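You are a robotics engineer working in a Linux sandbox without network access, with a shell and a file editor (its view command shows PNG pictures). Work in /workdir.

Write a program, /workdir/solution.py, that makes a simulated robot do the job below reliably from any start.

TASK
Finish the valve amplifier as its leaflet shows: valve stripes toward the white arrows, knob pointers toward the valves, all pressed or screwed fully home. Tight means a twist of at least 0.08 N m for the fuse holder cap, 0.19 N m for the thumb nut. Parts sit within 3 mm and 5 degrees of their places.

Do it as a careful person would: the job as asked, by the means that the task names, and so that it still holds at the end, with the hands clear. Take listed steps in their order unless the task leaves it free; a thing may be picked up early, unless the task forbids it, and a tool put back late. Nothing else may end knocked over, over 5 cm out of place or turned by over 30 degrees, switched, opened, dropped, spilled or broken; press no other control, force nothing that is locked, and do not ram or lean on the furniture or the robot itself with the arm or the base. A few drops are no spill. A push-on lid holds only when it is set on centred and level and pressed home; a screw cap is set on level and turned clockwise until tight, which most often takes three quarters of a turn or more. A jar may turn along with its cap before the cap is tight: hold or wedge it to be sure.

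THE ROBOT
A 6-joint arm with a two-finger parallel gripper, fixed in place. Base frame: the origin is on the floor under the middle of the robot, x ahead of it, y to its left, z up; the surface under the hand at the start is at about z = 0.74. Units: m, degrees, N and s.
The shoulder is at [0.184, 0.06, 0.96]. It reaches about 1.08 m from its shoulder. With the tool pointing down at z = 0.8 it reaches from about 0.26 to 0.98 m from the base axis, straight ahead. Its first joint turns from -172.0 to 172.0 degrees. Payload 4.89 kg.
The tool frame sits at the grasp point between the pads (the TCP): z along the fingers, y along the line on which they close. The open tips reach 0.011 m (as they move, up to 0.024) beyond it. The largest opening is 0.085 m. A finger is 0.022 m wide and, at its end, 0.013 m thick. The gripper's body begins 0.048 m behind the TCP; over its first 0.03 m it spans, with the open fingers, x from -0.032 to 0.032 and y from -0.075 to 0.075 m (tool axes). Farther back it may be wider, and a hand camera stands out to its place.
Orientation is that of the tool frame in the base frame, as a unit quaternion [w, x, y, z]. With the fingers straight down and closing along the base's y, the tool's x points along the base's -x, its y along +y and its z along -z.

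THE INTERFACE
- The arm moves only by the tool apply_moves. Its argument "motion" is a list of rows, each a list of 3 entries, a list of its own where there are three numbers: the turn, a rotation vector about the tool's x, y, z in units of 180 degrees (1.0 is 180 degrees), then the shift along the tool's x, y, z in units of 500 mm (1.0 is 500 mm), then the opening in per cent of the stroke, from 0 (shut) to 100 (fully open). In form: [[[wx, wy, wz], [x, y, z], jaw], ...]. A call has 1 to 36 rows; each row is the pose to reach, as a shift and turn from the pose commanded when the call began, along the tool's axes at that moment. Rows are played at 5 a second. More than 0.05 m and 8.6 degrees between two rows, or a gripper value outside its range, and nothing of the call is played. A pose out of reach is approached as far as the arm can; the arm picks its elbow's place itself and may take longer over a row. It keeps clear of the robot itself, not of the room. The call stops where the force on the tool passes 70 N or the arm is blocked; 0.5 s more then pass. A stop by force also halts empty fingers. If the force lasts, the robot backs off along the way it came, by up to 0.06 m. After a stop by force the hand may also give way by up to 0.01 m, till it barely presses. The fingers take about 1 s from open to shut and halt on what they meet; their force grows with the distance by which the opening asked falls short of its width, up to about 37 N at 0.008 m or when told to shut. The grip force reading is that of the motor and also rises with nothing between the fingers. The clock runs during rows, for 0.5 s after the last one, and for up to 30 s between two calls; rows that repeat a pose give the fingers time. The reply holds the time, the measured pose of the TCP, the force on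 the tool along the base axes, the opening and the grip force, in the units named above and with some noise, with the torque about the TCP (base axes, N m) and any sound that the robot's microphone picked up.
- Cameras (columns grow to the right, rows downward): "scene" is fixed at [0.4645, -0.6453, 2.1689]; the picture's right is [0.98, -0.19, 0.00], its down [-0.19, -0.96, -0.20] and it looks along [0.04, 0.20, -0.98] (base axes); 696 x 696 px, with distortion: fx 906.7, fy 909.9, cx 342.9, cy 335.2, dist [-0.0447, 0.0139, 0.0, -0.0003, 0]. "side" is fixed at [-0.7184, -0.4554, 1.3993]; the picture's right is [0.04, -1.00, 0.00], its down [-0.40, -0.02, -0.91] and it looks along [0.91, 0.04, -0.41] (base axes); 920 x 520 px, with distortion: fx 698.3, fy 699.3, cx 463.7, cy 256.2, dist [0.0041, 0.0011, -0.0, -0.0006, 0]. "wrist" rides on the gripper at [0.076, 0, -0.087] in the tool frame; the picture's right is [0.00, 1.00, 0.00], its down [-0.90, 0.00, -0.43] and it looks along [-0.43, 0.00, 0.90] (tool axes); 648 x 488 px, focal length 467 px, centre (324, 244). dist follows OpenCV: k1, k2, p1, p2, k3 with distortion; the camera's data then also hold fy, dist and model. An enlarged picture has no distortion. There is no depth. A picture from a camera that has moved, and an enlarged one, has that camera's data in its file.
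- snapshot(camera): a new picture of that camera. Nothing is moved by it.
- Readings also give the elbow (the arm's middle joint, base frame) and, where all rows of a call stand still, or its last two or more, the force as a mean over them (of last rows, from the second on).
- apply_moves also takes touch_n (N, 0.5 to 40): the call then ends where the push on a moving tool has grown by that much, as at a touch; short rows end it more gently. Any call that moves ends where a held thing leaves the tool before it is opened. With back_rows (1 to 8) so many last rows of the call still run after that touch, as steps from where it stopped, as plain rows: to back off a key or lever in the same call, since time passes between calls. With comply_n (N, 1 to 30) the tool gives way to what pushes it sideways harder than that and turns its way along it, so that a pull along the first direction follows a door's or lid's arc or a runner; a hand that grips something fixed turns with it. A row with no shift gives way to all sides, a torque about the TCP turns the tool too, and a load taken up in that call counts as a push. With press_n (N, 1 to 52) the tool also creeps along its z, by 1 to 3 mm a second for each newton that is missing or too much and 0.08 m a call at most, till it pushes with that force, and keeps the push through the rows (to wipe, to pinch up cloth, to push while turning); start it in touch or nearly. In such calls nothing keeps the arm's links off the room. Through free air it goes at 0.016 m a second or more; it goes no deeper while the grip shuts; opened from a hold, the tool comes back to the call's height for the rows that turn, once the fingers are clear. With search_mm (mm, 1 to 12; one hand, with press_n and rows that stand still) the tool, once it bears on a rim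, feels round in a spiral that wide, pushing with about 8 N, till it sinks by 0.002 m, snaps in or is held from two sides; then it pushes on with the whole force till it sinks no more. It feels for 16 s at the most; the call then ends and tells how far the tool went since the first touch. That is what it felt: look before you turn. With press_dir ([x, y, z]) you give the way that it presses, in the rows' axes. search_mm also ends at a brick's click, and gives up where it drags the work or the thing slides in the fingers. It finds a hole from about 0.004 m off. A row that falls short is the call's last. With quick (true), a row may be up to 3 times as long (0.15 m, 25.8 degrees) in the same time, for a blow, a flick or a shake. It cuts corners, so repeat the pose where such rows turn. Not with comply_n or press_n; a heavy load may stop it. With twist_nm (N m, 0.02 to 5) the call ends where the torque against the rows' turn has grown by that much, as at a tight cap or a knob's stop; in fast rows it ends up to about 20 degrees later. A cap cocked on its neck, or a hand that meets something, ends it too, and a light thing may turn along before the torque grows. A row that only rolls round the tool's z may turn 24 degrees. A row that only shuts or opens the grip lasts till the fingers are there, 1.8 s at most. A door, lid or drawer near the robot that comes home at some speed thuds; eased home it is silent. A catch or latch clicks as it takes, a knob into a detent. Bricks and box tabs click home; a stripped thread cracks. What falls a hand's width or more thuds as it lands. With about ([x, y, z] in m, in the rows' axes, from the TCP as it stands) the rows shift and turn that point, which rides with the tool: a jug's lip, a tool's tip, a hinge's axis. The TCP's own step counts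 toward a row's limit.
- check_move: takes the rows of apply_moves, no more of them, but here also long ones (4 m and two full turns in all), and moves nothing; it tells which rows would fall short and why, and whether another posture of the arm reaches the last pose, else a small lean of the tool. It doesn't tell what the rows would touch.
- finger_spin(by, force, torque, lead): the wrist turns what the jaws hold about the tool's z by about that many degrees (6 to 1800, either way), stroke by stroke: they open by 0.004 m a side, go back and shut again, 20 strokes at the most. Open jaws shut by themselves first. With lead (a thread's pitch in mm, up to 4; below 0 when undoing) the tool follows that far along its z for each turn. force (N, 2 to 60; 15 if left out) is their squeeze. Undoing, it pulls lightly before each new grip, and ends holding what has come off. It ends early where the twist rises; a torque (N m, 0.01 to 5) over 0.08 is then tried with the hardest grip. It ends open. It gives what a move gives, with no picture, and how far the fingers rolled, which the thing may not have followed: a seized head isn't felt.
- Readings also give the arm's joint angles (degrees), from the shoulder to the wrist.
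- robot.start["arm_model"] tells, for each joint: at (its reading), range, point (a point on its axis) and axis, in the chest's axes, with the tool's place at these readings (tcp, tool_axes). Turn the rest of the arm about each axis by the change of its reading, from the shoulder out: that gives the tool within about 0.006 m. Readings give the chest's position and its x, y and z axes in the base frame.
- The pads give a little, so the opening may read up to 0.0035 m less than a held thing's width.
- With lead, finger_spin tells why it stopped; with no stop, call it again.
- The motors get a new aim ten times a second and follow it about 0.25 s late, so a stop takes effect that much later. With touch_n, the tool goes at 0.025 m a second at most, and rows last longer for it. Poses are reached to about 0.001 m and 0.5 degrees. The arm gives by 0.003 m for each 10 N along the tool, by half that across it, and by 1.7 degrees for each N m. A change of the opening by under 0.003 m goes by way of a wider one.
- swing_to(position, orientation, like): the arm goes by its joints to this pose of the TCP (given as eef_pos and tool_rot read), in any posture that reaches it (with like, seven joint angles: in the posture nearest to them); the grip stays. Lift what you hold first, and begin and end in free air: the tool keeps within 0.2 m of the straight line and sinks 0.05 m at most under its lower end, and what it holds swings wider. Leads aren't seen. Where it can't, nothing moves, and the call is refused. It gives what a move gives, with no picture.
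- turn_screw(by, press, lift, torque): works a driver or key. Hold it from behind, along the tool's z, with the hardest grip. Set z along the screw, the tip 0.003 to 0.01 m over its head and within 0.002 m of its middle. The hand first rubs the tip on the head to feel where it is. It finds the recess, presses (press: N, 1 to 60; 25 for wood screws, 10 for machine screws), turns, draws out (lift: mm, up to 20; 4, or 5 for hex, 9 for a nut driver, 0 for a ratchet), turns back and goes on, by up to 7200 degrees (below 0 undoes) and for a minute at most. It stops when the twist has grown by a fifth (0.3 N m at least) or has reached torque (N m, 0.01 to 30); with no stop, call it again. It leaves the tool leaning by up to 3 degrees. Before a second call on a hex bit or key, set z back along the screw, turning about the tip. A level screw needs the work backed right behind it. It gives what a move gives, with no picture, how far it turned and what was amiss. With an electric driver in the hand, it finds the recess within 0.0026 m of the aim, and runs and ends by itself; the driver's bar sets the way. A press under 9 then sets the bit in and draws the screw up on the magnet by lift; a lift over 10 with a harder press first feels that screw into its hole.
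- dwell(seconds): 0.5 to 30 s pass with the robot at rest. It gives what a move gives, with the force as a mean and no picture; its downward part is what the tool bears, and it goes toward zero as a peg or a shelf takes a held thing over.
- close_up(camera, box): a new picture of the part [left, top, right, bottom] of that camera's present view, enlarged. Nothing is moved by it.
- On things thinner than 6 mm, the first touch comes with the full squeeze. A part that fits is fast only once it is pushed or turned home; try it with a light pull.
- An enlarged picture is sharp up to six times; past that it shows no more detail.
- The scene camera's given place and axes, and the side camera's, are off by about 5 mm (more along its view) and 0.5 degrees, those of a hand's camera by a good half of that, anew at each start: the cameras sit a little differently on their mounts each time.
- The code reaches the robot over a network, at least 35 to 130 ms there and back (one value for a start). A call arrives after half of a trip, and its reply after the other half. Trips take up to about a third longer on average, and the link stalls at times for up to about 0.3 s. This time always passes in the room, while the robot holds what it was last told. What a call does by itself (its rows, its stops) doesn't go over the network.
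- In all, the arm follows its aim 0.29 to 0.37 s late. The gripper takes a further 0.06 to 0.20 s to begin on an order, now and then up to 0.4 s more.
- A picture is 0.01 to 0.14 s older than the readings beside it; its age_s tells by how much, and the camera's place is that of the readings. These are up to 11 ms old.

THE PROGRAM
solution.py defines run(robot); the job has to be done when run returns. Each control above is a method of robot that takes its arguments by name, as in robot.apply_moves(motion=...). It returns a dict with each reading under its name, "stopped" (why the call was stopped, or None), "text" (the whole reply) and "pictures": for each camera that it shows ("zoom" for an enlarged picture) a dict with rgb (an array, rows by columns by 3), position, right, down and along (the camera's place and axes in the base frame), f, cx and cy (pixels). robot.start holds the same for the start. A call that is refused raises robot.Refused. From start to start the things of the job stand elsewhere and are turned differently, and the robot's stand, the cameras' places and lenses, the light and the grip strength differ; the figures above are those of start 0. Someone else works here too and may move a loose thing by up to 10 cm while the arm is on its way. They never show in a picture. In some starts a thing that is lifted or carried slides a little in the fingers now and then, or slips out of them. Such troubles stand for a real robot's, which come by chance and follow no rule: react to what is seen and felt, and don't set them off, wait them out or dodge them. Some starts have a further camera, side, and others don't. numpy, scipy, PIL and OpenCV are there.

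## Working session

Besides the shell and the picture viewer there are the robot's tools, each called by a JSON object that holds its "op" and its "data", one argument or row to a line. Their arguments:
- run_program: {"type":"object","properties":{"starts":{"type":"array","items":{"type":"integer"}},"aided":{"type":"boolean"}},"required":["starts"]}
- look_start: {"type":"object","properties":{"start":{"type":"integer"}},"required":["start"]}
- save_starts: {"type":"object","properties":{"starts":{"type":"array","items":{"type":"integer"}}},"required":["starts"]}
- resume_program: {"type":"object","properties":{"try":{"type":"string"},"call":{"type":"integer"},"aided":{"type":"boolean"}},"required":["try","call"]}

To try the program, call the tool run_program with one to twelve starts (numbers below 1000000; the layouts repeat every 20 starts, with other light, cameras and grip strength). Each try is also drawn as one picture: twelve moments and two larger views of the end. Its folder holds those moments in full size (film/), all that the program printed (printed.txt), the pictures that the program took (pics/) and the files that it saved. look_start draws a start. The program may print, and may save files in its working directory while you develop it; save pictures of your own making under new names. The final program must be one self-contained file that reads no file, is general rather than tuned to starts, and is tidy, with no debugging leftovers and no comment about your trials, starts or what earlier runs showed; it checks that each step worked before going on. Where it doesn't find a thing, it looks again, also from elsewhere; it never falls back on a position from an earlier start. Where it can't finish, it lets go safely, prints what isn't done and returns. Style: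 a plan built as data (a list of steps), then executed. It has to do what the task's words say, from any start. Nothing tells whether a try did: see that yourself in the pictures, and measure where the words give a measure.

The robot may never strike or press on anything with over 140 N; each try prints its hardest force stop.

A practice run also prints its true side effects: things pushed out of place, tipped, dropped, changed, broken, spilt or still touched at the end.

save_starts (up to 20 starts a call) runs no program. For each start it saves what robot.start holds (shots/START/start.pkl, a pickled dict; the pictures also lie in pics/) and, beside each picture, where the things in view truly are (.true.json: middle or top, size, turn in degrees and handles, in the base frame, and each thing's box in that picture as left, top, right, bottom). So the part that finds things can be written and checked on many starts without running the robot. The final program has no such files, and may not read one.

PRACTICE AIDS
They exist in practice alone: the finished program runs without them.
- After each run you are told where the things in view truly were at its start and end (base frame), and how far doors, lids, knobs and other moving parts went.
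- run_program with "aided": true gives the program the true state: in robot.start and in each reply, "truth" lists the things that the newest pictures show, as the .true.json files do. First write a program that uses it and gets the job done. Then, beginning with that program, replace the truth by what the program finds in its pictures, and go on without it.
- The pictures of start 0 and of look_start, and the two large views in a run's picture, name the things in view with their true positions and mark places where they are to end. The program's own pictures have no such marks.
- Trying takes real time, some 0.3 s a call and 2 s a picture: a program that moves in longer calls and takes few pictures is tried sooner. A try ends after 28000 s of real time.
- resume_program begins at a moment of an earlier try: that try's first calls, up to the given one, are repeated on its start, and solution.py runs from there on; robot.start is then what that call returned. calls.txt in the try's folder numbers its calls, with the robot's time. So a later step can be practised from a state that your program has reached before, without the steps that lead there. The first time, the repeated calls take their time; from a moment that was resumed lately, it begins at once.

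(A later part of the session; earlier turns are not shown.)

```bash
cd /workdir && ls && wc -l src/*.py && cat build.sh && cat src/a_base.py src/b_chassis.py
```

```text
__pycache__
build.sh
dev
pics
runs
shots
solution.py
src
start0
  148 src/a_base.py
   85 src/b_chassis.py
  368 src/c_parts.py
   67 src/d_room.py
  223 src/e_arm.py
  209 src/f_bench.py
  483 src/g_job.py
   61 src/h_plan.py
 1644 total
#!/bin/bash
cd /workdir; cat src/*.py "$@" > solution.py; python3 -m py_compile solution.py && python3 -m pyflakes solution.py 2>/dev/null | grep -v "imported but\|redefinition" | head
"""Assembles the valve amplifier as its leaflet shows.

Lengths are in millimetres and angles in degrees. The chassis frame has its origin on the table
under the middle socket, x along the row of sockets (left to right) and y toward the back.
A heading is the direction in which the hand camera looks while the fingers point down.
"""
import cv2
import numpy as np
from scipy import ndimage
from scipy.optimize import least_squares, minimize
from scipy.spatial.transform import Rotation

UP = np.array([0.0, 0.0, 1.0])
TABLE_GUESS = 740.0

DECK = 62.0
SOCKET_TOP = 76.0
SOCKETS = [(52.0 * k, 0.0) for k in range(-2, 3)]
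SHAFTS = [(-130.0 + 52.0 * k, -57.0) for k in range(4)]
LAMP = (82.0, -57.0)
HOLDER = (135.0, -57.0)
POSTS = [(-150.0, 0.0), (150.0, 0.0)]
POST_SHOULDER = 186.0
POST_TOP = 203.0


class Trouble(Exception):
    """A step did not work."""


# ---------------------------------------------------------------- geometry

def wrap(angle):
    return (angle + 180.0) % 360.0 - 180.0


def rot_z(angle):
    c, s = np.cos(np.radians(angle)), np.sin(np.radians(angle))
    return np.array([[c, -s, 0.0], [s, c, 0.0], [0.0, 0.0, 1.0]])


def direction(angle):
    return rot_z(angle)[:, 0]


def bearing(vector):
    return float(np.degrees(np.arctan2(vector[1], vector[0])))


def pointing_down(heading, lean=0.0):
    """Tool axes for a heading; a positive lean turns the camera toward looking straight down."""
    return rot_z(heading) @ np.diag([-1.0, 1.0, -1.0]) @ Rotation.from_euler('y', lean, degrees=True).as_matrix()


def at_height(point, z):
    return np.array([point[0], point[1], z], float)


def apart(a, b):
    return float(np.hypot(a[0] - b[0], a[1] - b[1]))


class Frame:
    """An upright frame: an origin and a turn about the vertical."""

    def __init__(self, origin, yaw):
        self.origin, self.yaw = np.array(origin, float), float(yaw)
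        self.axes = rot_z(yaw)

    def world(self, x, y, z=0.0):
        return self.origin + np.stack(np.broadcast_arrays(x, y, z), -1) @ self.axes.T

    def local(self, points):
        return (np.asarray(points) - self.origin) @ self.axes


class View:
    """A picture with its camera. `mount` corrects the camera's given place (shift, then turn)."""

    def __init__(self, picture, mount=np.zeros(6)):
        self.picture = picture
        self.rgb = np.ascontiguousarray(picture['rgb'])
        u, _, v = np.linalg.svd(np.array([picture['right'], picture['down'], picture['along']]).T)
        self.given_axes = u @ v
        self.given_place = 1000.0 * np.array(picture['position'])
        self.focal = np.array([picture['f'], picture.get('fy') or picture['f']])
        self.centre = np.array([picture['cx'], picture['cy']]) - 0.5
        self.dist = picture.get('dist')
        self.clear = np.ones(self.rgb.shape[:2], np.uint8)
        self.remount(mount)

    def remount(self, mount):
        self.place = self.given_place + self.given_axes @ mount[:3]
        self.axes = self.given_axes @ Rotation.from_rotvec(mount[3:6], degrees=True).as_matrix()

    def pixels(self, points):
        local = (np.asarray(points) - self.place) @ self.axes
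        flat = local[..., :2] / np.maximum(local[..., 2:], 1e-3)
        if self.dist is not None:
            k1, k2, p1, p2, k3 = self.dist
            x, y = flat[..., 0], flat[..., 1]
            r = np.minimum(x * x + y * y, 1.0)
            gain = 1 + r * (k1 + r * (k2 + r * k3))
            flat = np.stack([x * gain + 2 * p1 * x * y + p2 * (r + 2 * x * x),
                             y * gain + p1 * (r + 2 * y * y) + 2 * p2 * x * y], -1)
        return flat * self.focal + self.centre

    def sees(self, points, margin=0.0):
        size = np.array(self.rgb.shape[1::-1]) - 1
        pixels = self.pixels(points)
        return ((pixels >= margin) & (pixels <= size - margin)).all(-1)

    def shows(self, points):
        """Whether points are in the picture and not known to be covered."""
        pixels = np.clip(np.rint(self.pixels(points)), 0, np.array(self.clear.shape[::-1]) - 1).astype(int)
        return self.sees(points) & (self.clear[pixels[..., 1], pixels[..., 0]] > 0)

    def grain(self, point):
        """Millimetres to a pixel at that point."""
        return float((np.asarray(point) - self.place) @ self.axes[:, 2] / self.focal[0])

    def colours(self, points, image=None):
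        """The picture's values at points in space, in an array of the points' shape."""
        image = self.rgb if image is None else image
        pixels = self.pixels(points).astype(np.float32)
        flat = pixels.reshape(-1, pixels.shape[-2], 2)
        values = cv2.remap(image, flat[..., 0], flat[..., 1], cv2.INTER_LINEAR, borderMode=cv2.BORDER_REPLICATE)
        return values.reshape(pixels.shape[:-1] + image.shape[2:]).astype(np.float32)

    def smoothed(self, point, blur):
        """The picture, blurred by that many millimetres at the point's distance."""
        sigma = max(blur / abs(self.grain(point)), 0.3)
        return cv2.GaussianBlur(self.rgb.astype(np.float32), (0, 0), sigma)


def grid(half_x, half_y, step):
    nx, ny = int(round(half_x / step)), int(round(half_y / step))
    return np.meshgrid(np.arange(-nx, nx + 1) * step, np.arange(-ny, ny + 1) * step)


def peak(scores):
    """The highest score of a map and its place (column, row) from the map's middle, between cells."""
    row, col = np.unravel_index(np.argmax(scores), scores.shape)
    place = np.array([col - (scores.shape[1] - 1) / 2, row - (scores.shape[0] - 1) / 2])
    for k, line, i in ((0, scores[row], col), (1, scores[:, col], row)):
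        if 0 < i < len(line) - 1:
            place[k] += 0.5 * (line[i + 1] - line[i - 1]) / max(2 * line[i] - line[i - 1] - line[i + 1], 1e-9)
    return float(scores[row, col]), place


# ---------------------------------------------------------------- finding the chassis

PIN_HOLES = 8.67 * np.array([direction(22.5 + 45.0 * k) for k in range(8)])


def deck_pattern(x, y):
    """The bare chassis from above."""
    image = np.empty(x.shape + (3,), np.float32)
    image[:] = (130, 135, 125)
    image[(abs(x) < 180) & (y > -89) & (y < 101)] = (55, 95, 110)
    image[(abs(x) < 170) & (y > -87) & (y < -35)] = (225, 215, 175)
    image[(y > 49) & (y < 101) & (((x > -150) & (x < -50)) | ((x > 45) & (x < 150)))] = (25, 25, 25)
    for sx, sy in SOCKETS:
        image[np.hypot(x - sx, y - sy) < 16] = (205, 205, 195)
    return cv2.GaussianBlur(image, (0, 0), 0.8)


def spot_chassis(view):
    """How well the chassis is matched anywhere on the table, and its rough frame."""
    step, level = 5.0, TABLE_GUESS + DECK + 5
    middle = view.place + view.axes[:, 2] * (level - view.place[2]) / view.axes[2, 2]
    image = view.smoothed(middle, 2.5)
    pattern = deck_pattern(*grid(190, 110, step))
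    x, y = grid(750, 750, step)

    def match(yaw):
        frame = Frame(middle, yaw)
        points = frame.world(x, y)
        plan = view.colours(points, image)
        seen = view.sees(points)
        plan[~seen] = np.median(plan[seen], 0)
        plan += np.random.default_rng(0).normal(0, 3, plan.shape).astype(np.float32)
        score, place = peak(cv2.matchTemplate(plan, pattern, cv2.TM_CCOEFF_NORMED))
        return score, yaw, frame.world(*(place * step), TABLE_GUESS - level)

    _, yaw, _ = max((match(yaw) for yaw in range(0, 360, 8)), key=lambda m: m[0])
    score, yaw, origin = max((match(yaw + turn) for turn in range(-5, 6)), key=lambda m: m[0])
    return score, Frame(origin, wrap(yaw))


def pin_holes(view, chassis, reach):
    """Pin holes of the empty sockets: their places on the chassis and in the picture."""
    step = 0.25
    x, y = grid(13, 13, step)
    pattern = np.ones(x.shape, np.float32)
    for hole in PIN_HOLES:
        pattern -= np.clip((1.4 - np.hypot(x - hole[0], y - hole[1])) / 0.5 + 0.5, 0, 1)
    ring = ((np.hypot(x, y) > 6.5) & (np.hypot(x, y) < 13)).astype(np.float32)
    wide_x, wide_y = grid(13 + reach, 13 + reach, step)
    near_x, near_y = grid(2.5, 2.5, step)
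    near = np.hypot(near_x, near_y)
    places, pixels = [], []
    for sx, sy in SOCKETS:
        if not view.sees(chassis.world(sx + x[::104, ::104], sy + y[::104, ::104], SOCKET_TOP)).all():
            continue
        grey = view.colours(chassis.world(sx + wide_x, sy + wide_y, SOCKET_TOP)).mean(2)
        score, place = peak(np.nan_to_num(cv2.matchTemplate(grey, pattern, cv2.TM_CCOEFF_NORMED, mask=ring), posinf=0))
        if score < 0.62:
            continue
        for hole in PIN_HOLES:
            spot = np.array([sx, sy]) + place * step + hole[:2]
            for _ in range(3):
                patch = view.colours(chassis.world(spot[0] + near_x, spot[1] + near_y, SOCKET_TOP)).mean(2)
                light, dark = np.median(patch[(near > 2.0) & (near < 2.5)]), patch[near < 0.8].min()
                weight = np.clip((light - patch) / max(light - dark, 1.0) - 0.3, 0, 0.4) * (near < 2.25) + 1e-9
                spot += np.array([(weight * near_x).sum(), (weight * near_y).sum()]) / weight.sum()
            places.append((sx + hole[0], sy + hole[1], SOCKET_TOP))
            pixels.append(view.pixels(chassis.world(*spot, SOCKET_TOP)))
    return np.reshape(places, (-1, 3)), np.reshape(pixels, (-1, 2))


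def adjust(views, sightings, chassis):
    """The chassis frame and the camera's mount that fit all sightings, and the misfit in millimetres."""
    def misfit(values):
        frame, errors = Frame(values[6:9], values[9]), []
        for view, (places, pixels) in zip(views, sightings):
            view.remount(values[:6])
            errors.append(((view.pixels(frame.world(*places.T)) - pixels) * view.grain(chassis.origin)).ravel())
        return np.concatenate(errors + [values[:3] * 0.05, values[3:6] * 0.5, [(values[8] - TABLE_GUESS) * 0.02]])

    fit = least_squares(misfit, np.r_[np.zeros(6), chassis.origin, chassis.yaw], x_scale='jac', loss='soft_l1', f_scale=0.3)
    error = float(np.sqrt(np.mean(misfit(fit.x) ** 2)))
    return Frame(fit.x[6:9], fit.x[9]), fit.x[:6], error
```

```bash
cd /workdir && cat src/c_parts.py src/d_room.py
```

```text
# ---------------------------------------------------------------- finding the parts

class Kind:
    """A kind of round part.

    outline: (radius, height) of the rings that make its silhouette.
    rims: (radius, height, share) of further visible edges; share is the part of the ring that shows.
    tint: ranges of brightness, redness and yellowness.
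    """

    def __init__(self, name, radius, height, outline=(), rims=(), tint=None):
        self.name, self.radius, self.height = name, radius, height
        self.outline, self.rims, self.tint = outline, rims, tint


KNOB_OUTLINE = ((11.9, 1.1), (11.6, 16.5), (10.3, 19.0))
RED_KNOB = Kind('red knob', 12.0, 19.0, KNOB_OUTLINE, tint=((-9, 9), (0.55, 9), (-0.25, 0.3)))
BLACK_KNOB = Kind('black knob', 12.0, 19.0, KNOB_OUTLINE, tint=((-9, -0.55), (-0.15, 0.15), (-0.2, 0.1)))
JEWEL = Kind('lamp jewel', 10.0, 20.0, ((9.5, 4.2), (9.5, 12.2), (8.9, 14.5), (5.1, 19.0)), tint=((-9, 9), (-9, -0.6), (0.2, 9)))
CAP = Kind('fuse holder cap', 11.0, 29.0, ((10.8, 0.9), (10.75, 27.85), (9.4, 29.0)), tint=((-9, 9), (0.17, 0.58), (0.05, 0.5)))
NUT = Kind('thumb nut', 13.0, 15.0, ((12.65, 5.1), (12.65, 14.65)), ((3.25, 14.65, 1.0),), tint=((-9, 9), (0.0, 0.55), (0.52, 9)))
CAN = Kind('shield can', 19.0, 84.0, rims=((18.2, 84.0, 1.0), (8.0, 83.7, 1.0), (19.2, 83.0, 0.5)), tint=((-9, 9), (-0.15, 0.18), (-0.25, 0.15)))
SHORT_VALVE = Kind('short valve', 15.0, 64.0, rims=((15.0, 1.7, 0.45), (14.95, 16.7, 0.5), (11.45, 25.2, 0.65)))
TALL_VALVE = Kind('tall valve', 16.0, 86.0, rims=((16.0, 1.5, 0.45), (15.95, 20.4, 0.5), (11.45, 29.1, 0.7)))
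RECTIFIER = Kind('rectifier valve', 21.0, 98.0, rims=((16.6, 1.7, 0.45), (16.55, 20.4, 0.5), (11.45, 29.1, 0.7)))
GUARD = Kind('valve guard', 27.0, 14.0)
FUSE = Kind('fuse', 3.0, 32.0, ((3.1, 25.0), (3.0, 31.5)), ((2.6, 32.0, 1.0),))
BARE_FUSE = Kind('fuse', 3.0, 32.0, rims=((2.9, 0.0, 0.45), (2.9, -0.2, 0.45), (2.85, 6.25, 0.4), (2.85, 25.0, 0.4), (2.6, 31.8, 1.0)))


def tints(rgb, grey):
    """Log brightness, redness and yellowness of colours, against the table's grey."""
    logs = np.log((rgb + 6.0) / (grey + 6.0))
    return logs.mean(-1), logs[..., 0] - logs[..., 1], logs[..., 1] - logs[..., 2]


def table_grey(view):
    """The colour of the table: the commonest pale, nearly neutral one."""
    rgb = view.rgb[::4, ::4].reshape(-1, 3).astype(np.float32)
    high, low = rgb.max(1), rgb.min(1)
    neutral = (low > 0.72 * high) & (high > 65) & (high < 250)
    return np.median(rgb[neutral], 0) if neutral.sum() > 50 else np.full(3, 130.0, np.float32)


def likeness(rgb, grey, tint):
    """From 0 to 1, how well colours lie within a tint's ranges."""
    result = 1.0
    for value, (low, high), soft in zip(tints(rgb, grey), tint, (0.25, 0.1, 0.1)):
        result = result * np.clip(np.minimum(value - low, high - value) / soft + 0.5, 0, 1)
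    return result.astype(np.float32)


def ring_kernel(inner, outer, step, wave=None):
    x, y = grid(outer + step, outer + step, step)
    radius = np.hypot(x, y)
    kernel = np.clip(np.minimum(radius - inner, outer - radius) / step + 0.5, 0, 1)
    kernel /= kernel.sum()
    return (kernel if wave is None else kernel * wave(2 * np.arctan2(y, x))).astype(np.float32)


def round_edges(plan, radius, step):
    """For each cell of a plan view, how well edges follow a circle around it (up to 1)."""
    logs = np.log(plan + 6.0)
    dx, dy = (cv2.Sobel(logs, cv2.CV_32F, *axis) / (8 * step) for axis in ((1, 0), (0, 1)))
    xx, yy, xy = (dx * dx).mean(2), (dy * dy).mean(2), (dx * dy).mean(2)
    power = xx + yy + 0.015 ** 2
    return sum(cv2.filter2D(part / power, -1, ring_kernel(radius - 1.2, radius + 1.2, step, wave))
               for part, wave in ((xx - yy, np.cos), (2 * xy, np.sin)))


def evidence(view, kind, frame, x, y, step):
    """For each spot of a grid on the table, how much it looks as if the part stood there."""
    image = view.smoothed(frame.origin, 0.5)
    grey = table_grey(view)
    match = likeness(image, grey, kind.tint)
    top = view.colours(frame.world(x, y, kind.height - 1), image)
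    if kind is CAN:
        rings = [round_edges(top, radius, step) for radius in (18.5, 8.0)]
        plain = cv2.filter2D(view.colours(frame.world(x, y, kind.height), match), -1, ring_kernel(0, 17, step))
        return np.sqrt(np.clip(rings[0], 0, 1) * np.clip(rings[1], 0, 1)) * 1.6 * plain
    levels = [view.colours(frame.world(x, y, share * kind.height), match) for share in (0.25, 0.5, 0.85)]
    inside = cv2.filter2D(np.mean(levels, 0), -1, ring_kernel(-1, 0.8 * kind.radius, step))
    around = cv2.filter2D(levels[1], -1, ring_kernel(kind.radius + 4, kind.radius + 11, step))
    if kind is BLACK_KNOB:
        rim = cv2.filter2D(view.colours(frame.world(x, y, kind.height - 2), match), -1, ring_kernel(9.5, 12.0, step))
        neutral = cv2.filter2D(likeness(top, grey, CAN.tint), -1, ring_kernel(-1, 9, step))
        shape = np.clip(round_edges(top, 11.5, step) / 0.55, 0, 1)
        return (np.maximum(inside, 0.5 * (rim + shape)) - around) * neutral * (0.5 + 0.5 * shape)
    return inside - 1.3 * around


def cover(view, corners):
    """Marks what lies behind a convex body as unseen."""
    ahead = (corners - view.place) @ view.axes[:, 2] > 20
    if ahead.sum() >= 3:
        pixels = np.clip(view.pixels(corners[ahead]), -3e4, 3e4).astype(np.int32)
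        cv2.fillConvexPoly(view.clear, cv2.convexHull(pixels), 0)


def box_corners(low, high):
    return np.array(np.meshgrid(*zip(low, high))).reshape(3, -1).T


def candidates(views, kind, frame, half_x, half_y):
    """Likely places of a part around the frame's origin, the best first, as (score, place)."""
    step = 1.0 if kind in (CAN, BLACK_KNOB) else 2.0
    x, y = grid(half_x, half_y, step)
    middle = frame.world(x, y, 0.9 * kind.height)
    total, weight = 0.0, 0.0
    for view in views:
        seen = cv2.filter2D(view.shows(middle).astype(np.float32), -1, ring_kernel(-1, kind.radius, step)) ** 3
        total, weight = total + seen * evidence(view, kind, frame, x, y, step), weight + seen
    score = total / (weight + 0.12)
    rows, cols = np.nonzero((score == ndimage.maximum_filter(score, int(24 / step) + 1)) & (score > 0.3))
    return sorted(((float(score[r, c]), frame.world(x[r, c], y[r, c])) for r, c in zip(rows, cols)), key=lambda c: -c[0])


def ring_points(base, axes, radius, height, angles):
    angles = np.radians(angles)
    return base + np.stack(np.broadcast_arrays(radius * np.cos(angles), radius * np.sin(angles), height), -1) @ axes.T


def contour(view, kind, base, axes):
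    """Points along the edges that the part shows to the camera, and a second point a little farther along each."""
    points, onward = [], []
    if kind.outline:
        cloud = np.vstack([ring_points(base, axes, r, z, np.arange(0, 360, 7.5)) for r, z in kind.outline])
        loop = cloud[cv2.convexHull(view.pixels(cloud).astype(np.float32), returnPoints=False)[:, 0]]
        loop = np.vstack([loop, loop[:1]])
        run = np.r_[0, np.cumsum(np.linalg.norm(np.diff(view.pixels(loop), axis=0), axis=1))]
        for shift, store in ((0.0, points), (0.003, onward)):
            marks = (np.arange(80) / 80 + shift) * run[-1]
            store.append(np.stack([np.interp(marks, run, loop[:, k]) for k in range(3)], -1))
    facing = bearing((view.place - base) @ axes)
    for radius, height, share in kind.rims:
        angles = facing + np.linspace(-180, 180, int(50 * share), endpoint=False) * share
        points.append(ring_points(base, axes, radius, height, angles))
        onward.append(ring_points(base, axes, radius, height, angles + 1))
    return np.vstack(points), np.vstack(onward)


def edge_fit(view, points, onward, ways, reach, doubt=(0.0, 0.0)):
    """Shifts a set of edge points along two ways until they lie on the picture's edges.

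    Gives the strength of the edges (0 to 1) and the shift. `reach` is the farthest shift, one for both
    ways or one for each; `doubt` is the strength that each millimetre along a way has to gain.
    """
    along = view.pixels(onward) - view.pixels(points)
    normals = (along[:, ::-1] * [1, -1] / np.linalg.norm(along, axis=1, keepdims=True)).astype(np.float32)
    shown = view.shows(points)
    if shown.mean() < 0.3:
        return 0.0, np.zeros(3)
    points, normals = points[shown], normals[shown]
    grain = view.grain(points.mean(0))

    def search(start, span, step, blur):
        image = np.log(view.smoothed(points.mean(0), max(blur, 0.6 * grain)) + 10.0)
        cells = np.stack(grid(*np.broadcast_to(span, 2), step), -1)
        shifts = start + cells.reshape(-1, 2)
        pixels = view.pixels(points + (shifts @ ways[:2])[:, None]).astype(np.float32)
        gap = normals * np.float32(max(1.5 * blur / grain, 1.0))
        near, far = (cv2.remap(image, *np.moveaxis(pixels + side * gap, -1, 0), cv2.INTER_LINEAR,
                               borderMode=cv2.BORDER_REPLICATE) for side in (-1, 1))
        contrast = np.sqrt(((near - far) ** 2).mean(-1))
        score, place = peak(((contrast / (contrast + 0.2)).mean(1) - abs(shifts) @ doubt).reshape(cells.shape[:2]))
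        return score, start + step * place

    starts = (search(np.zeros(2), reach, 0.5, 0.45)[1], np.zeros(2))
    score, shift = max((search(start, np.minimum(reach, 0.8), 0.1, 0.2) for start in starts), key=lambda found: found[0])
    return score + abs(shift) @ doubt, shift @ ways[:2]


def pinpoint(view, kind, base, reach=4.0):
    """The exact place of a part that stands near `base`, and the strength of its edges."""
    score, shift = edge_fit(view, *contour(view, kind, base, np.eye(3)), np.eye(3), reach)
    return score, base + shift


def match_plan(view, image, pattern, half_x, half_y, around, reach, height, turns, step):
    """Searches a flat pattern at a height, near a frame. Gives the score and the pattern's frame."""
    template = cv2.GaussianBlur(pattern(*grid(half_x, half_y, step)).astype(np.float32), (0, 0), 0.7)
    image = cv2.GaussianBlur(image, (0, 0), 0.4 * step / view.grain(around.origin))
    x, y = grid(half_x + reach, half_y + reach, step)
    best = (-1.0, around)
    for turn in turns:
        frame = Frame(around.origin, around.yaw + turn)
        points = frame.world(x, y, height)
        plan, shown = view.colours(points, image), view.shows(points)
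        if shown.any():
            plan[~shown] = np.median(plan[shown])
            plan += np.random.default_rng(0).normal(0, 0.04, plan.shape).astype(np.float32)
            score, place = peak(cv2.matchTemplate(plan, template, cv2.TM_CCOEFF_NORMED))
            best = max(best, (score, Frame(frame.world(*(place * step)), frame.yaw)), key=lambda m: m[0])
    return best


def fit_frame(view, frame, points, onward, reach=5.0):
    """Moves and turns a frame a little until each half of its edges lies on the picture's edges."""
    shown = view.shows(frame.world(*points.T))
    points, onward = points[shown], onward[shown]
    if len(points) < 20 or np.ptp(points[:, 0]) < 30:
        return 0.0, frame
    left = points[:, 0] < points[:, 0].mean()
    for span in (reach, 1.0):
        ends, shifts, scores = [], [], []
        for half in (left, ~left):
            score, shift = edge_fit(view, frame.world(*points[half].T), frame.world(*onward[half].T), frame.axes.T, span)
            ends.append(points[half, 0].mean())
            shifts.append(shift @ frame.axes)
            scores.append(score)
        slope = (shifts[1][1] - shifts[0][1]) / (ends[1] - ends[0])
        along = np.average([shifts[0][0], shifts[1][0]], weights=np.square(scores) + 1e-6)
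        frame = Frame(frame.world(along, shifts[0][1] - slope * ends[0]), frame.yaw + np.degrees(slope))
    return min(scores), frame


def line_points(*segments):
    """Edge points along straight segments, each with a point a little farther along."""
    points, onward = [], []
    for start, end in np.array(segments, float):
        count = max(int(np.linalg.norm(end - start) / 4), 2)
        marks = start + (np.arange(count)[:, None] + 0.5) / count * (end - start)
        points.append(marks)
        onward.append(marks + 0.01 * (end - start))
    return np.vstack(points), np.vstack(onward)


RACK_TOP = 20.0
RACK_SPAN = (-183.0, 142.0)
RACK_SEATS = (-112.0, -56.0, 0.0, 56.0, 112.0)
RACK_FUSE = -164.0


RACK_TINT = ((-1.1, 0.1), (-0.12, 0.12), (-0.25, -0.05))
RACK_EDGES = line_points(*[((RACK_SPAN[0], y, RACK_TOP), (RACK_SPAN[1], y, RACK_TOP)) for y in (-30, 30)],
                         *[((x, -30, RACK_TOP), (x, 30, RACK_TOP)) for x in RACK_SPAN for _ in range(3)])


def rack_pattern(x, y):
    image = np.where((x > RACK_SPAN[0]) & (x < RACK_SPAN[1]) & (abs(y) < 30), 1.0, 0.0)
    for seat in RACK_SEATS:
        image[np.hypot(x - seat, y) < 20] = 0.35
    return image


def find_rack(view, around):
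    """The rack's frame: its origin is under the middle valve, its x points away from the fuse."""
    image = likeness(view.smoothed(around.origin, 1.0), table_grey(view), RACK_TINT)
    score, frame = match_plan(view, image, rack_pattern, 200, 42, around, 200, RACK_TOP, range(-45, 46, 3), 4.0)
    score, frame = match_plan(view, image, rack_pattern, 200, 42, frame, 8, RACK_TOP, np.arange(-2, 2.1, 0.5), 2.0)
    return score, fit_frame(view, frame, *RACK_EDGES)[1]


def valve_kind(views, base):
    """Tells a valve by the colour of its base."""
    samples = []
    for view in views:
        facing = bearing(view.place - base) + np.arange(-50, 51, 10)
        points = np.stack([ring_points(base, np.eye(3), 15.0, z, facing) for z in (5, 9, 13)])
        if view.shows(points).all():
            samples.append([np.median(value) for value in tints(view.colours(points), table_grey(view))])
    if not samples:
        return None
    _, red, yellow = np.mean(samples, 0)
    return SHORT_VALVE if red > 0.4 else RECTIFIER if red + yellow > 0.17 else TALL_VALVE


def ridge(values, gap):
    """By how much each column stands out from those `gap` to either side, in most rows."""
    sides = np.maximum(np.roll(values, gap, 1), np.roll(values, -gap, 1))
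    return ndimage.gaussian_filter1d(np.median(values - sides, 0), gap / 4, mode='wrap')


def mark_angle(profile, values, gap):
    """The strength and the middle, in degrees, of the light mark that a profile shows."""
    top = int(np.argmax(profile))
    near = np.arange(-gap, gap + 1)
    light = np.median(values[:, (top + near) % 360], 0)
    light = light - np.linspace(light[0], light[-1], len(light))
    weight = np.clip(light / max(light.max(), 1e-6) - 0.25, 0, 0.5) + 1e-9
    return float(profile[top]), top + float(weight @ near / weight.sum())


def stripe(view, kind, base, axes=np.eye(3)):
    """The strength and the direction, in the given axes, of the white stripe on a valve's base."""
    angles = np.arange(360.0)
    points = np.stack([ring_points(base, axes, kind.rims[0][0] + 0.2, z, angles) for z in np.linspace(4, 15, 9)])
    values = np.log(view.colours(points, view.smoothed(base, 0.2)).min(-1) + 15.0)
    facing = abs(wrap(angles - bearing((view.place - base) @ axes))) < 73
    return mark_angle(ridge(values, 11) * (facing & view.shows(points).all(0)), values, 11)


def pointer(view, base, axes=np.eye(3)):
    """The strength and the direction, in the given axes, of the white line on a knob."""
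    image = view.smoothed(base, 0.15)
    points = np.stack([ring_points(base, axes, r, 19.1, np.arange(360.0)) for r in np.linspace(5.5, 9.5, 9)])
    values = np.log(view.colours(points, image).min(-1) + 15.0)
    strength, angle = mark_angle(ridge(values, 18), values, 18)
    across, along = np.meshgrid(np.linspace(-2.2, 2.2, 45), np.linspace(3.5, 9.3, 15))
    strip = base + np.stack([along, across, np.full_like(along, 19.1)], -1) @ (axes @ rot_z(angle)).T
    light = view.colours(strip, image).min(-1)
    light -= np.linspace(light[:, :4].mean(1), light[:, -4:].mean(1), 45, axis=1)
    weight = np.clip(light / np.maximum(light.max(1, keepdims=True), 1.0) - 0.3, 0, 0.4) + 1e-9
    slope = np.polyfit(along[:, 0], (weight * across).sum(1) / weight.sum(1), 1)[0]
    return strength, angle + float(np.clip(np.degrees(slope), -6, 6))


GUARD_TOP = 14.0
GUARD_SLOTS = np.arange(-120.0, 121.0, 16.0)
GUARD_EDGES = line_points(*[((x + side, -15, GUARD_TOP), (x + side, 15, GUARD_TOP)) for x in GUARD_SLOTS for side in (-3, 3)],
                          *[((x - 2.5, y, GUARD_TOP), (x + 2.5, y, GUARD_TOP)) for x in GUARD_SLOTS for y in (-17, 17)],
                          *[((-165, y, GUARD_TOP), (165, y, GUARD_TOP)) for y in (-27, 27)])


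def guard_pattern(x, y):
    image = np.where((abs(x) < 168) & (abs(y) < 27), 0.35, 0.0)
    image[(abs(x) < 124) & (abs(abs(x) % 16 - 8) < 3) & (abs(y) < 17)] = -0.9
    image[np.hypot(abs(x) - 150, y) < 3.8] = -0.9
    return image


def find_guard(view, around, reach, turns):
    image = np.log(view.rgb.mean(2, dtype=np.float32) + 10.0)
    _, frame = match_plan(view, image, guard_pattern, 180, 38, around, reach, GUARD_TOP, turns, 2.0)
    score, frame = match_plan(view, image, guard_pattern, 180, 38, frame, 20, GUARD_TOP, np.arange(-2, 2.1, 0.5), 1.0)
    return score, fit_frame(view, frame, *GUARD_EDGES)[1]


LEAFLET_LEAN = 30.0


def leaflet_points(x, s):
    """Points of the leaflet in its own frame; s runs up the sheet."""
    return np.stack(np.broadcast_arrays(x, s * np.sin(np.radians(LEAFLET_LEAN)), s * np.cos(np.radians(LEAFLET_LEAN))), -1)


def find_leaflet(views, chassis):
    """The frame of the leaflet's lower edge, from its white margin and its two large dark pictures."""
    x, s = (a.ravel() for a in np.meshgrid(np.arange(-224.0, 225.0, 14.0), np.r_[-18.0, -4.0, np.arange(4.0, 100.0, 13.0)]))
    shade = np.where((abs(x) < 210) & (s > 0), 1.0, 0.3)
    shade[(x > 68) & (x < 192) & (s > 12) & (s < 76)] = -0.6
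    shade[(abs(x + 20) < 45) & (s > 18) & (s < 76)] = -0.6
    sheet = leaflet_points(x, np.maximum(s, 0)) + np.minimum(s, 0)[:, None] * [0, 1, 0]
    images = [np.log(view.smoothed(chassis.world(0, 250), 5.0).mean(2) + 10.0) for view in views]

    def best(around, reach_x, reach_y, step, turns):
        found = []
        for turn in turns:
            origins = around.world(*(a.ravel() for a in grid(reach_x, reach_y, step)))
            points = origins[:, None] + sheet @ rot_z(around.yaw + turn).T
            total = 0.0
            for view, image in zip(views, images):
                shown = view.shows(points)
                count = shown.sum(1, keepdims=True) + 1e-6
                a, b = ((v - (v * shown).sum(1, keepdims=True) / count) * shown for v in (view.colours(points, image), shade))
                total = total + (a * b).sum(1) / np.sqrt((a * a).sum(1) * (b * b).sum(1) + 1.0) * np.sqrt(count[:, 0] / len(x))
            found.append((total.max(), Frame(origins[np.argmax(total)], around.yaw + turn)))
        return max(found, key=lambda f: f[0])

    _, frame = best(Frame(chassis.world(0, 280), chassis.yaw), 240, 135, 15.0, range(-36, 37, 4))
    return best(frame, 15, 15, 3.0, range(-4, 5))


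ARROW_EDGES = [((x + side * 5.1, -33.1, DECK), (x, -20.8, DECK)) for x, _ in SOCKETS for side in (-1, 1)]
PANEL_EDGES = line_points(*[((-168, y, DECK), (168, y, DECK)) for y in (-87.15, -34.95)],
                          *[((x, -86, DECK), (x, -36, DECK)) for x in (-170.1, 170.1) for _ in range(2)], *ARROW_EDGES * 2)


# ---------------------------------------------------------------- room for the hand

CAMERA_PLACE = np.array([76.2, 0.0, -86.7])
CAMERA_LEAN = 25.45


def tip_length(width):
    """How far the finger tips reach beyond the TCP at an opening."""
    return np.sqrt(57.15 ** 2 - (width / 2 - 4.9) ** 2) - 32.5


def hand_slabs(width, opening):
    """The hand as boxes: least x, greatest x, half of y, and the underside's height over the TCP."""
    tip = tip_length(width)
    return np.array([(-11, 11, opening / 2 + 13, -tip), (-13, 13, opening / 2 + 22, 24 - tip),
                     (-14, 14, opening / 2 + 31, 36 - tip), (-8, 8, min(opening / 2 + 38, 77), 35 - tip),
                     (-18, 18, 75, 34), (-30, 30, 32, 52), (-37, 37, 30, 82), (-55, -30, 22, 82), (30, 100, 17, 78)])


def clearance(columns, tcp, heading, width, opening):
    """The least gap between the hand and upright columns (x, y, radius, top) on its way down to the TCP's place."""
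    columns = columns[np.hypot(*(columns[:, :2] - tcp[:2]).T) < 150]
    if not len(columns):
        return 50.0
    x, y = ((columns[:, :2] - tcp[:2]) @ pointing_down(heading)[:2, :2]).T
    low, high, half, under = hand_slabs(width, opening).T[:, :, None]
    dx, dy = np.maximum(low - x, x - high), abs(y) - half
    aside = np.hypot(np.maximum(dx, 0), np.maximum(dy, 0)) + np.minimum(np.maximum(dx, dy), 0) - columns[:, 2]
    return float(np.maximum(aside, tcp[2] + under - columns[:, 3]).min())


def in_sight(columns, tcp, heading, target):
    """Whether the hand camera has a free line to the target."""
    line = np.linspace(tcp + pointing_down(heading) @ CAMERA_PLACE, target, 30)[:, None]
    columns = columns[np.hypot(*(columns[:, :2] - tcp[:2]).T) < 100]
    return not ((np.linalg.norm(line[..., :2] - columns[:, :2], axis=2) < columns[:, 2] + 10) & (line[..., 2] < columns[:, 3])).any()


def block(frame, left, right, front, back, top):
    """A box as many thin columns."""
    x, y = (a.ravel() for a in np.meshgrid(np.linspace(left, right, int((right - left) / 6) + 2),
                                           np.linspace(front, back, int((back - front) / 6) + 2)))
    points = frame.world(x, y, top)
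    return np.c_[points[:, :2], np.zeros(len(x)), points[:, 2]]


def part_columns(kind, base):
    tiers = {SHORT_VALVE: ((15, 58), (10, 64)), TALL_VALVE: ((16, 80), (10, 86)),
             RECTIFIER: ((21, 66), (17, 78), (14, 98))}.get(kind, ((kind.radius + 0.5, kind.height),))
    return np.array([(base[0], base[1], radius, base[2] + top) for radius, top in tiers])


def chassis_columns(chassis):
    fixtures = ([(*xy, 16, SOCKET_TOP) for xy in SOCKETS] + [(*xy, 6, 76) for xy in SHAFTS + [LAMP]]
                + [(*xy, 6, POST_SHOULDER) for xy in POSTS] + [(*xy, 3, POST_TOP) for xy in POSTS]
                + [(*HOLDER, 10, 81), (-8, 69, 16, 107)] + [(128, y, 6, 62) for y in (-92, -98, -104)])
    x, y, radius, top = np.array(fixtures, float).T
    tops = chassis.world(x, y, top)
    return np.vstack([np.c_[tops[:, :2], radius, tops[:, 2]], block(chassis, -180, 180, -89, 101, DECK),
                      block(chassis, -152, -48, 47, 103, 112), block(chassis, 38, 157, 47, 103, 112)])


def leaflet_columns(leaflet):
    points = leaflet.world(*leaflet_points(*(a.ravel() for a in np.meshgrid(np.arange(-210, 211, 10), np.arange(5, 300, 10)))).T)
    return np.c_[points[:, :2], np.full(len(points), 5.0), points[:, 2]]
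```

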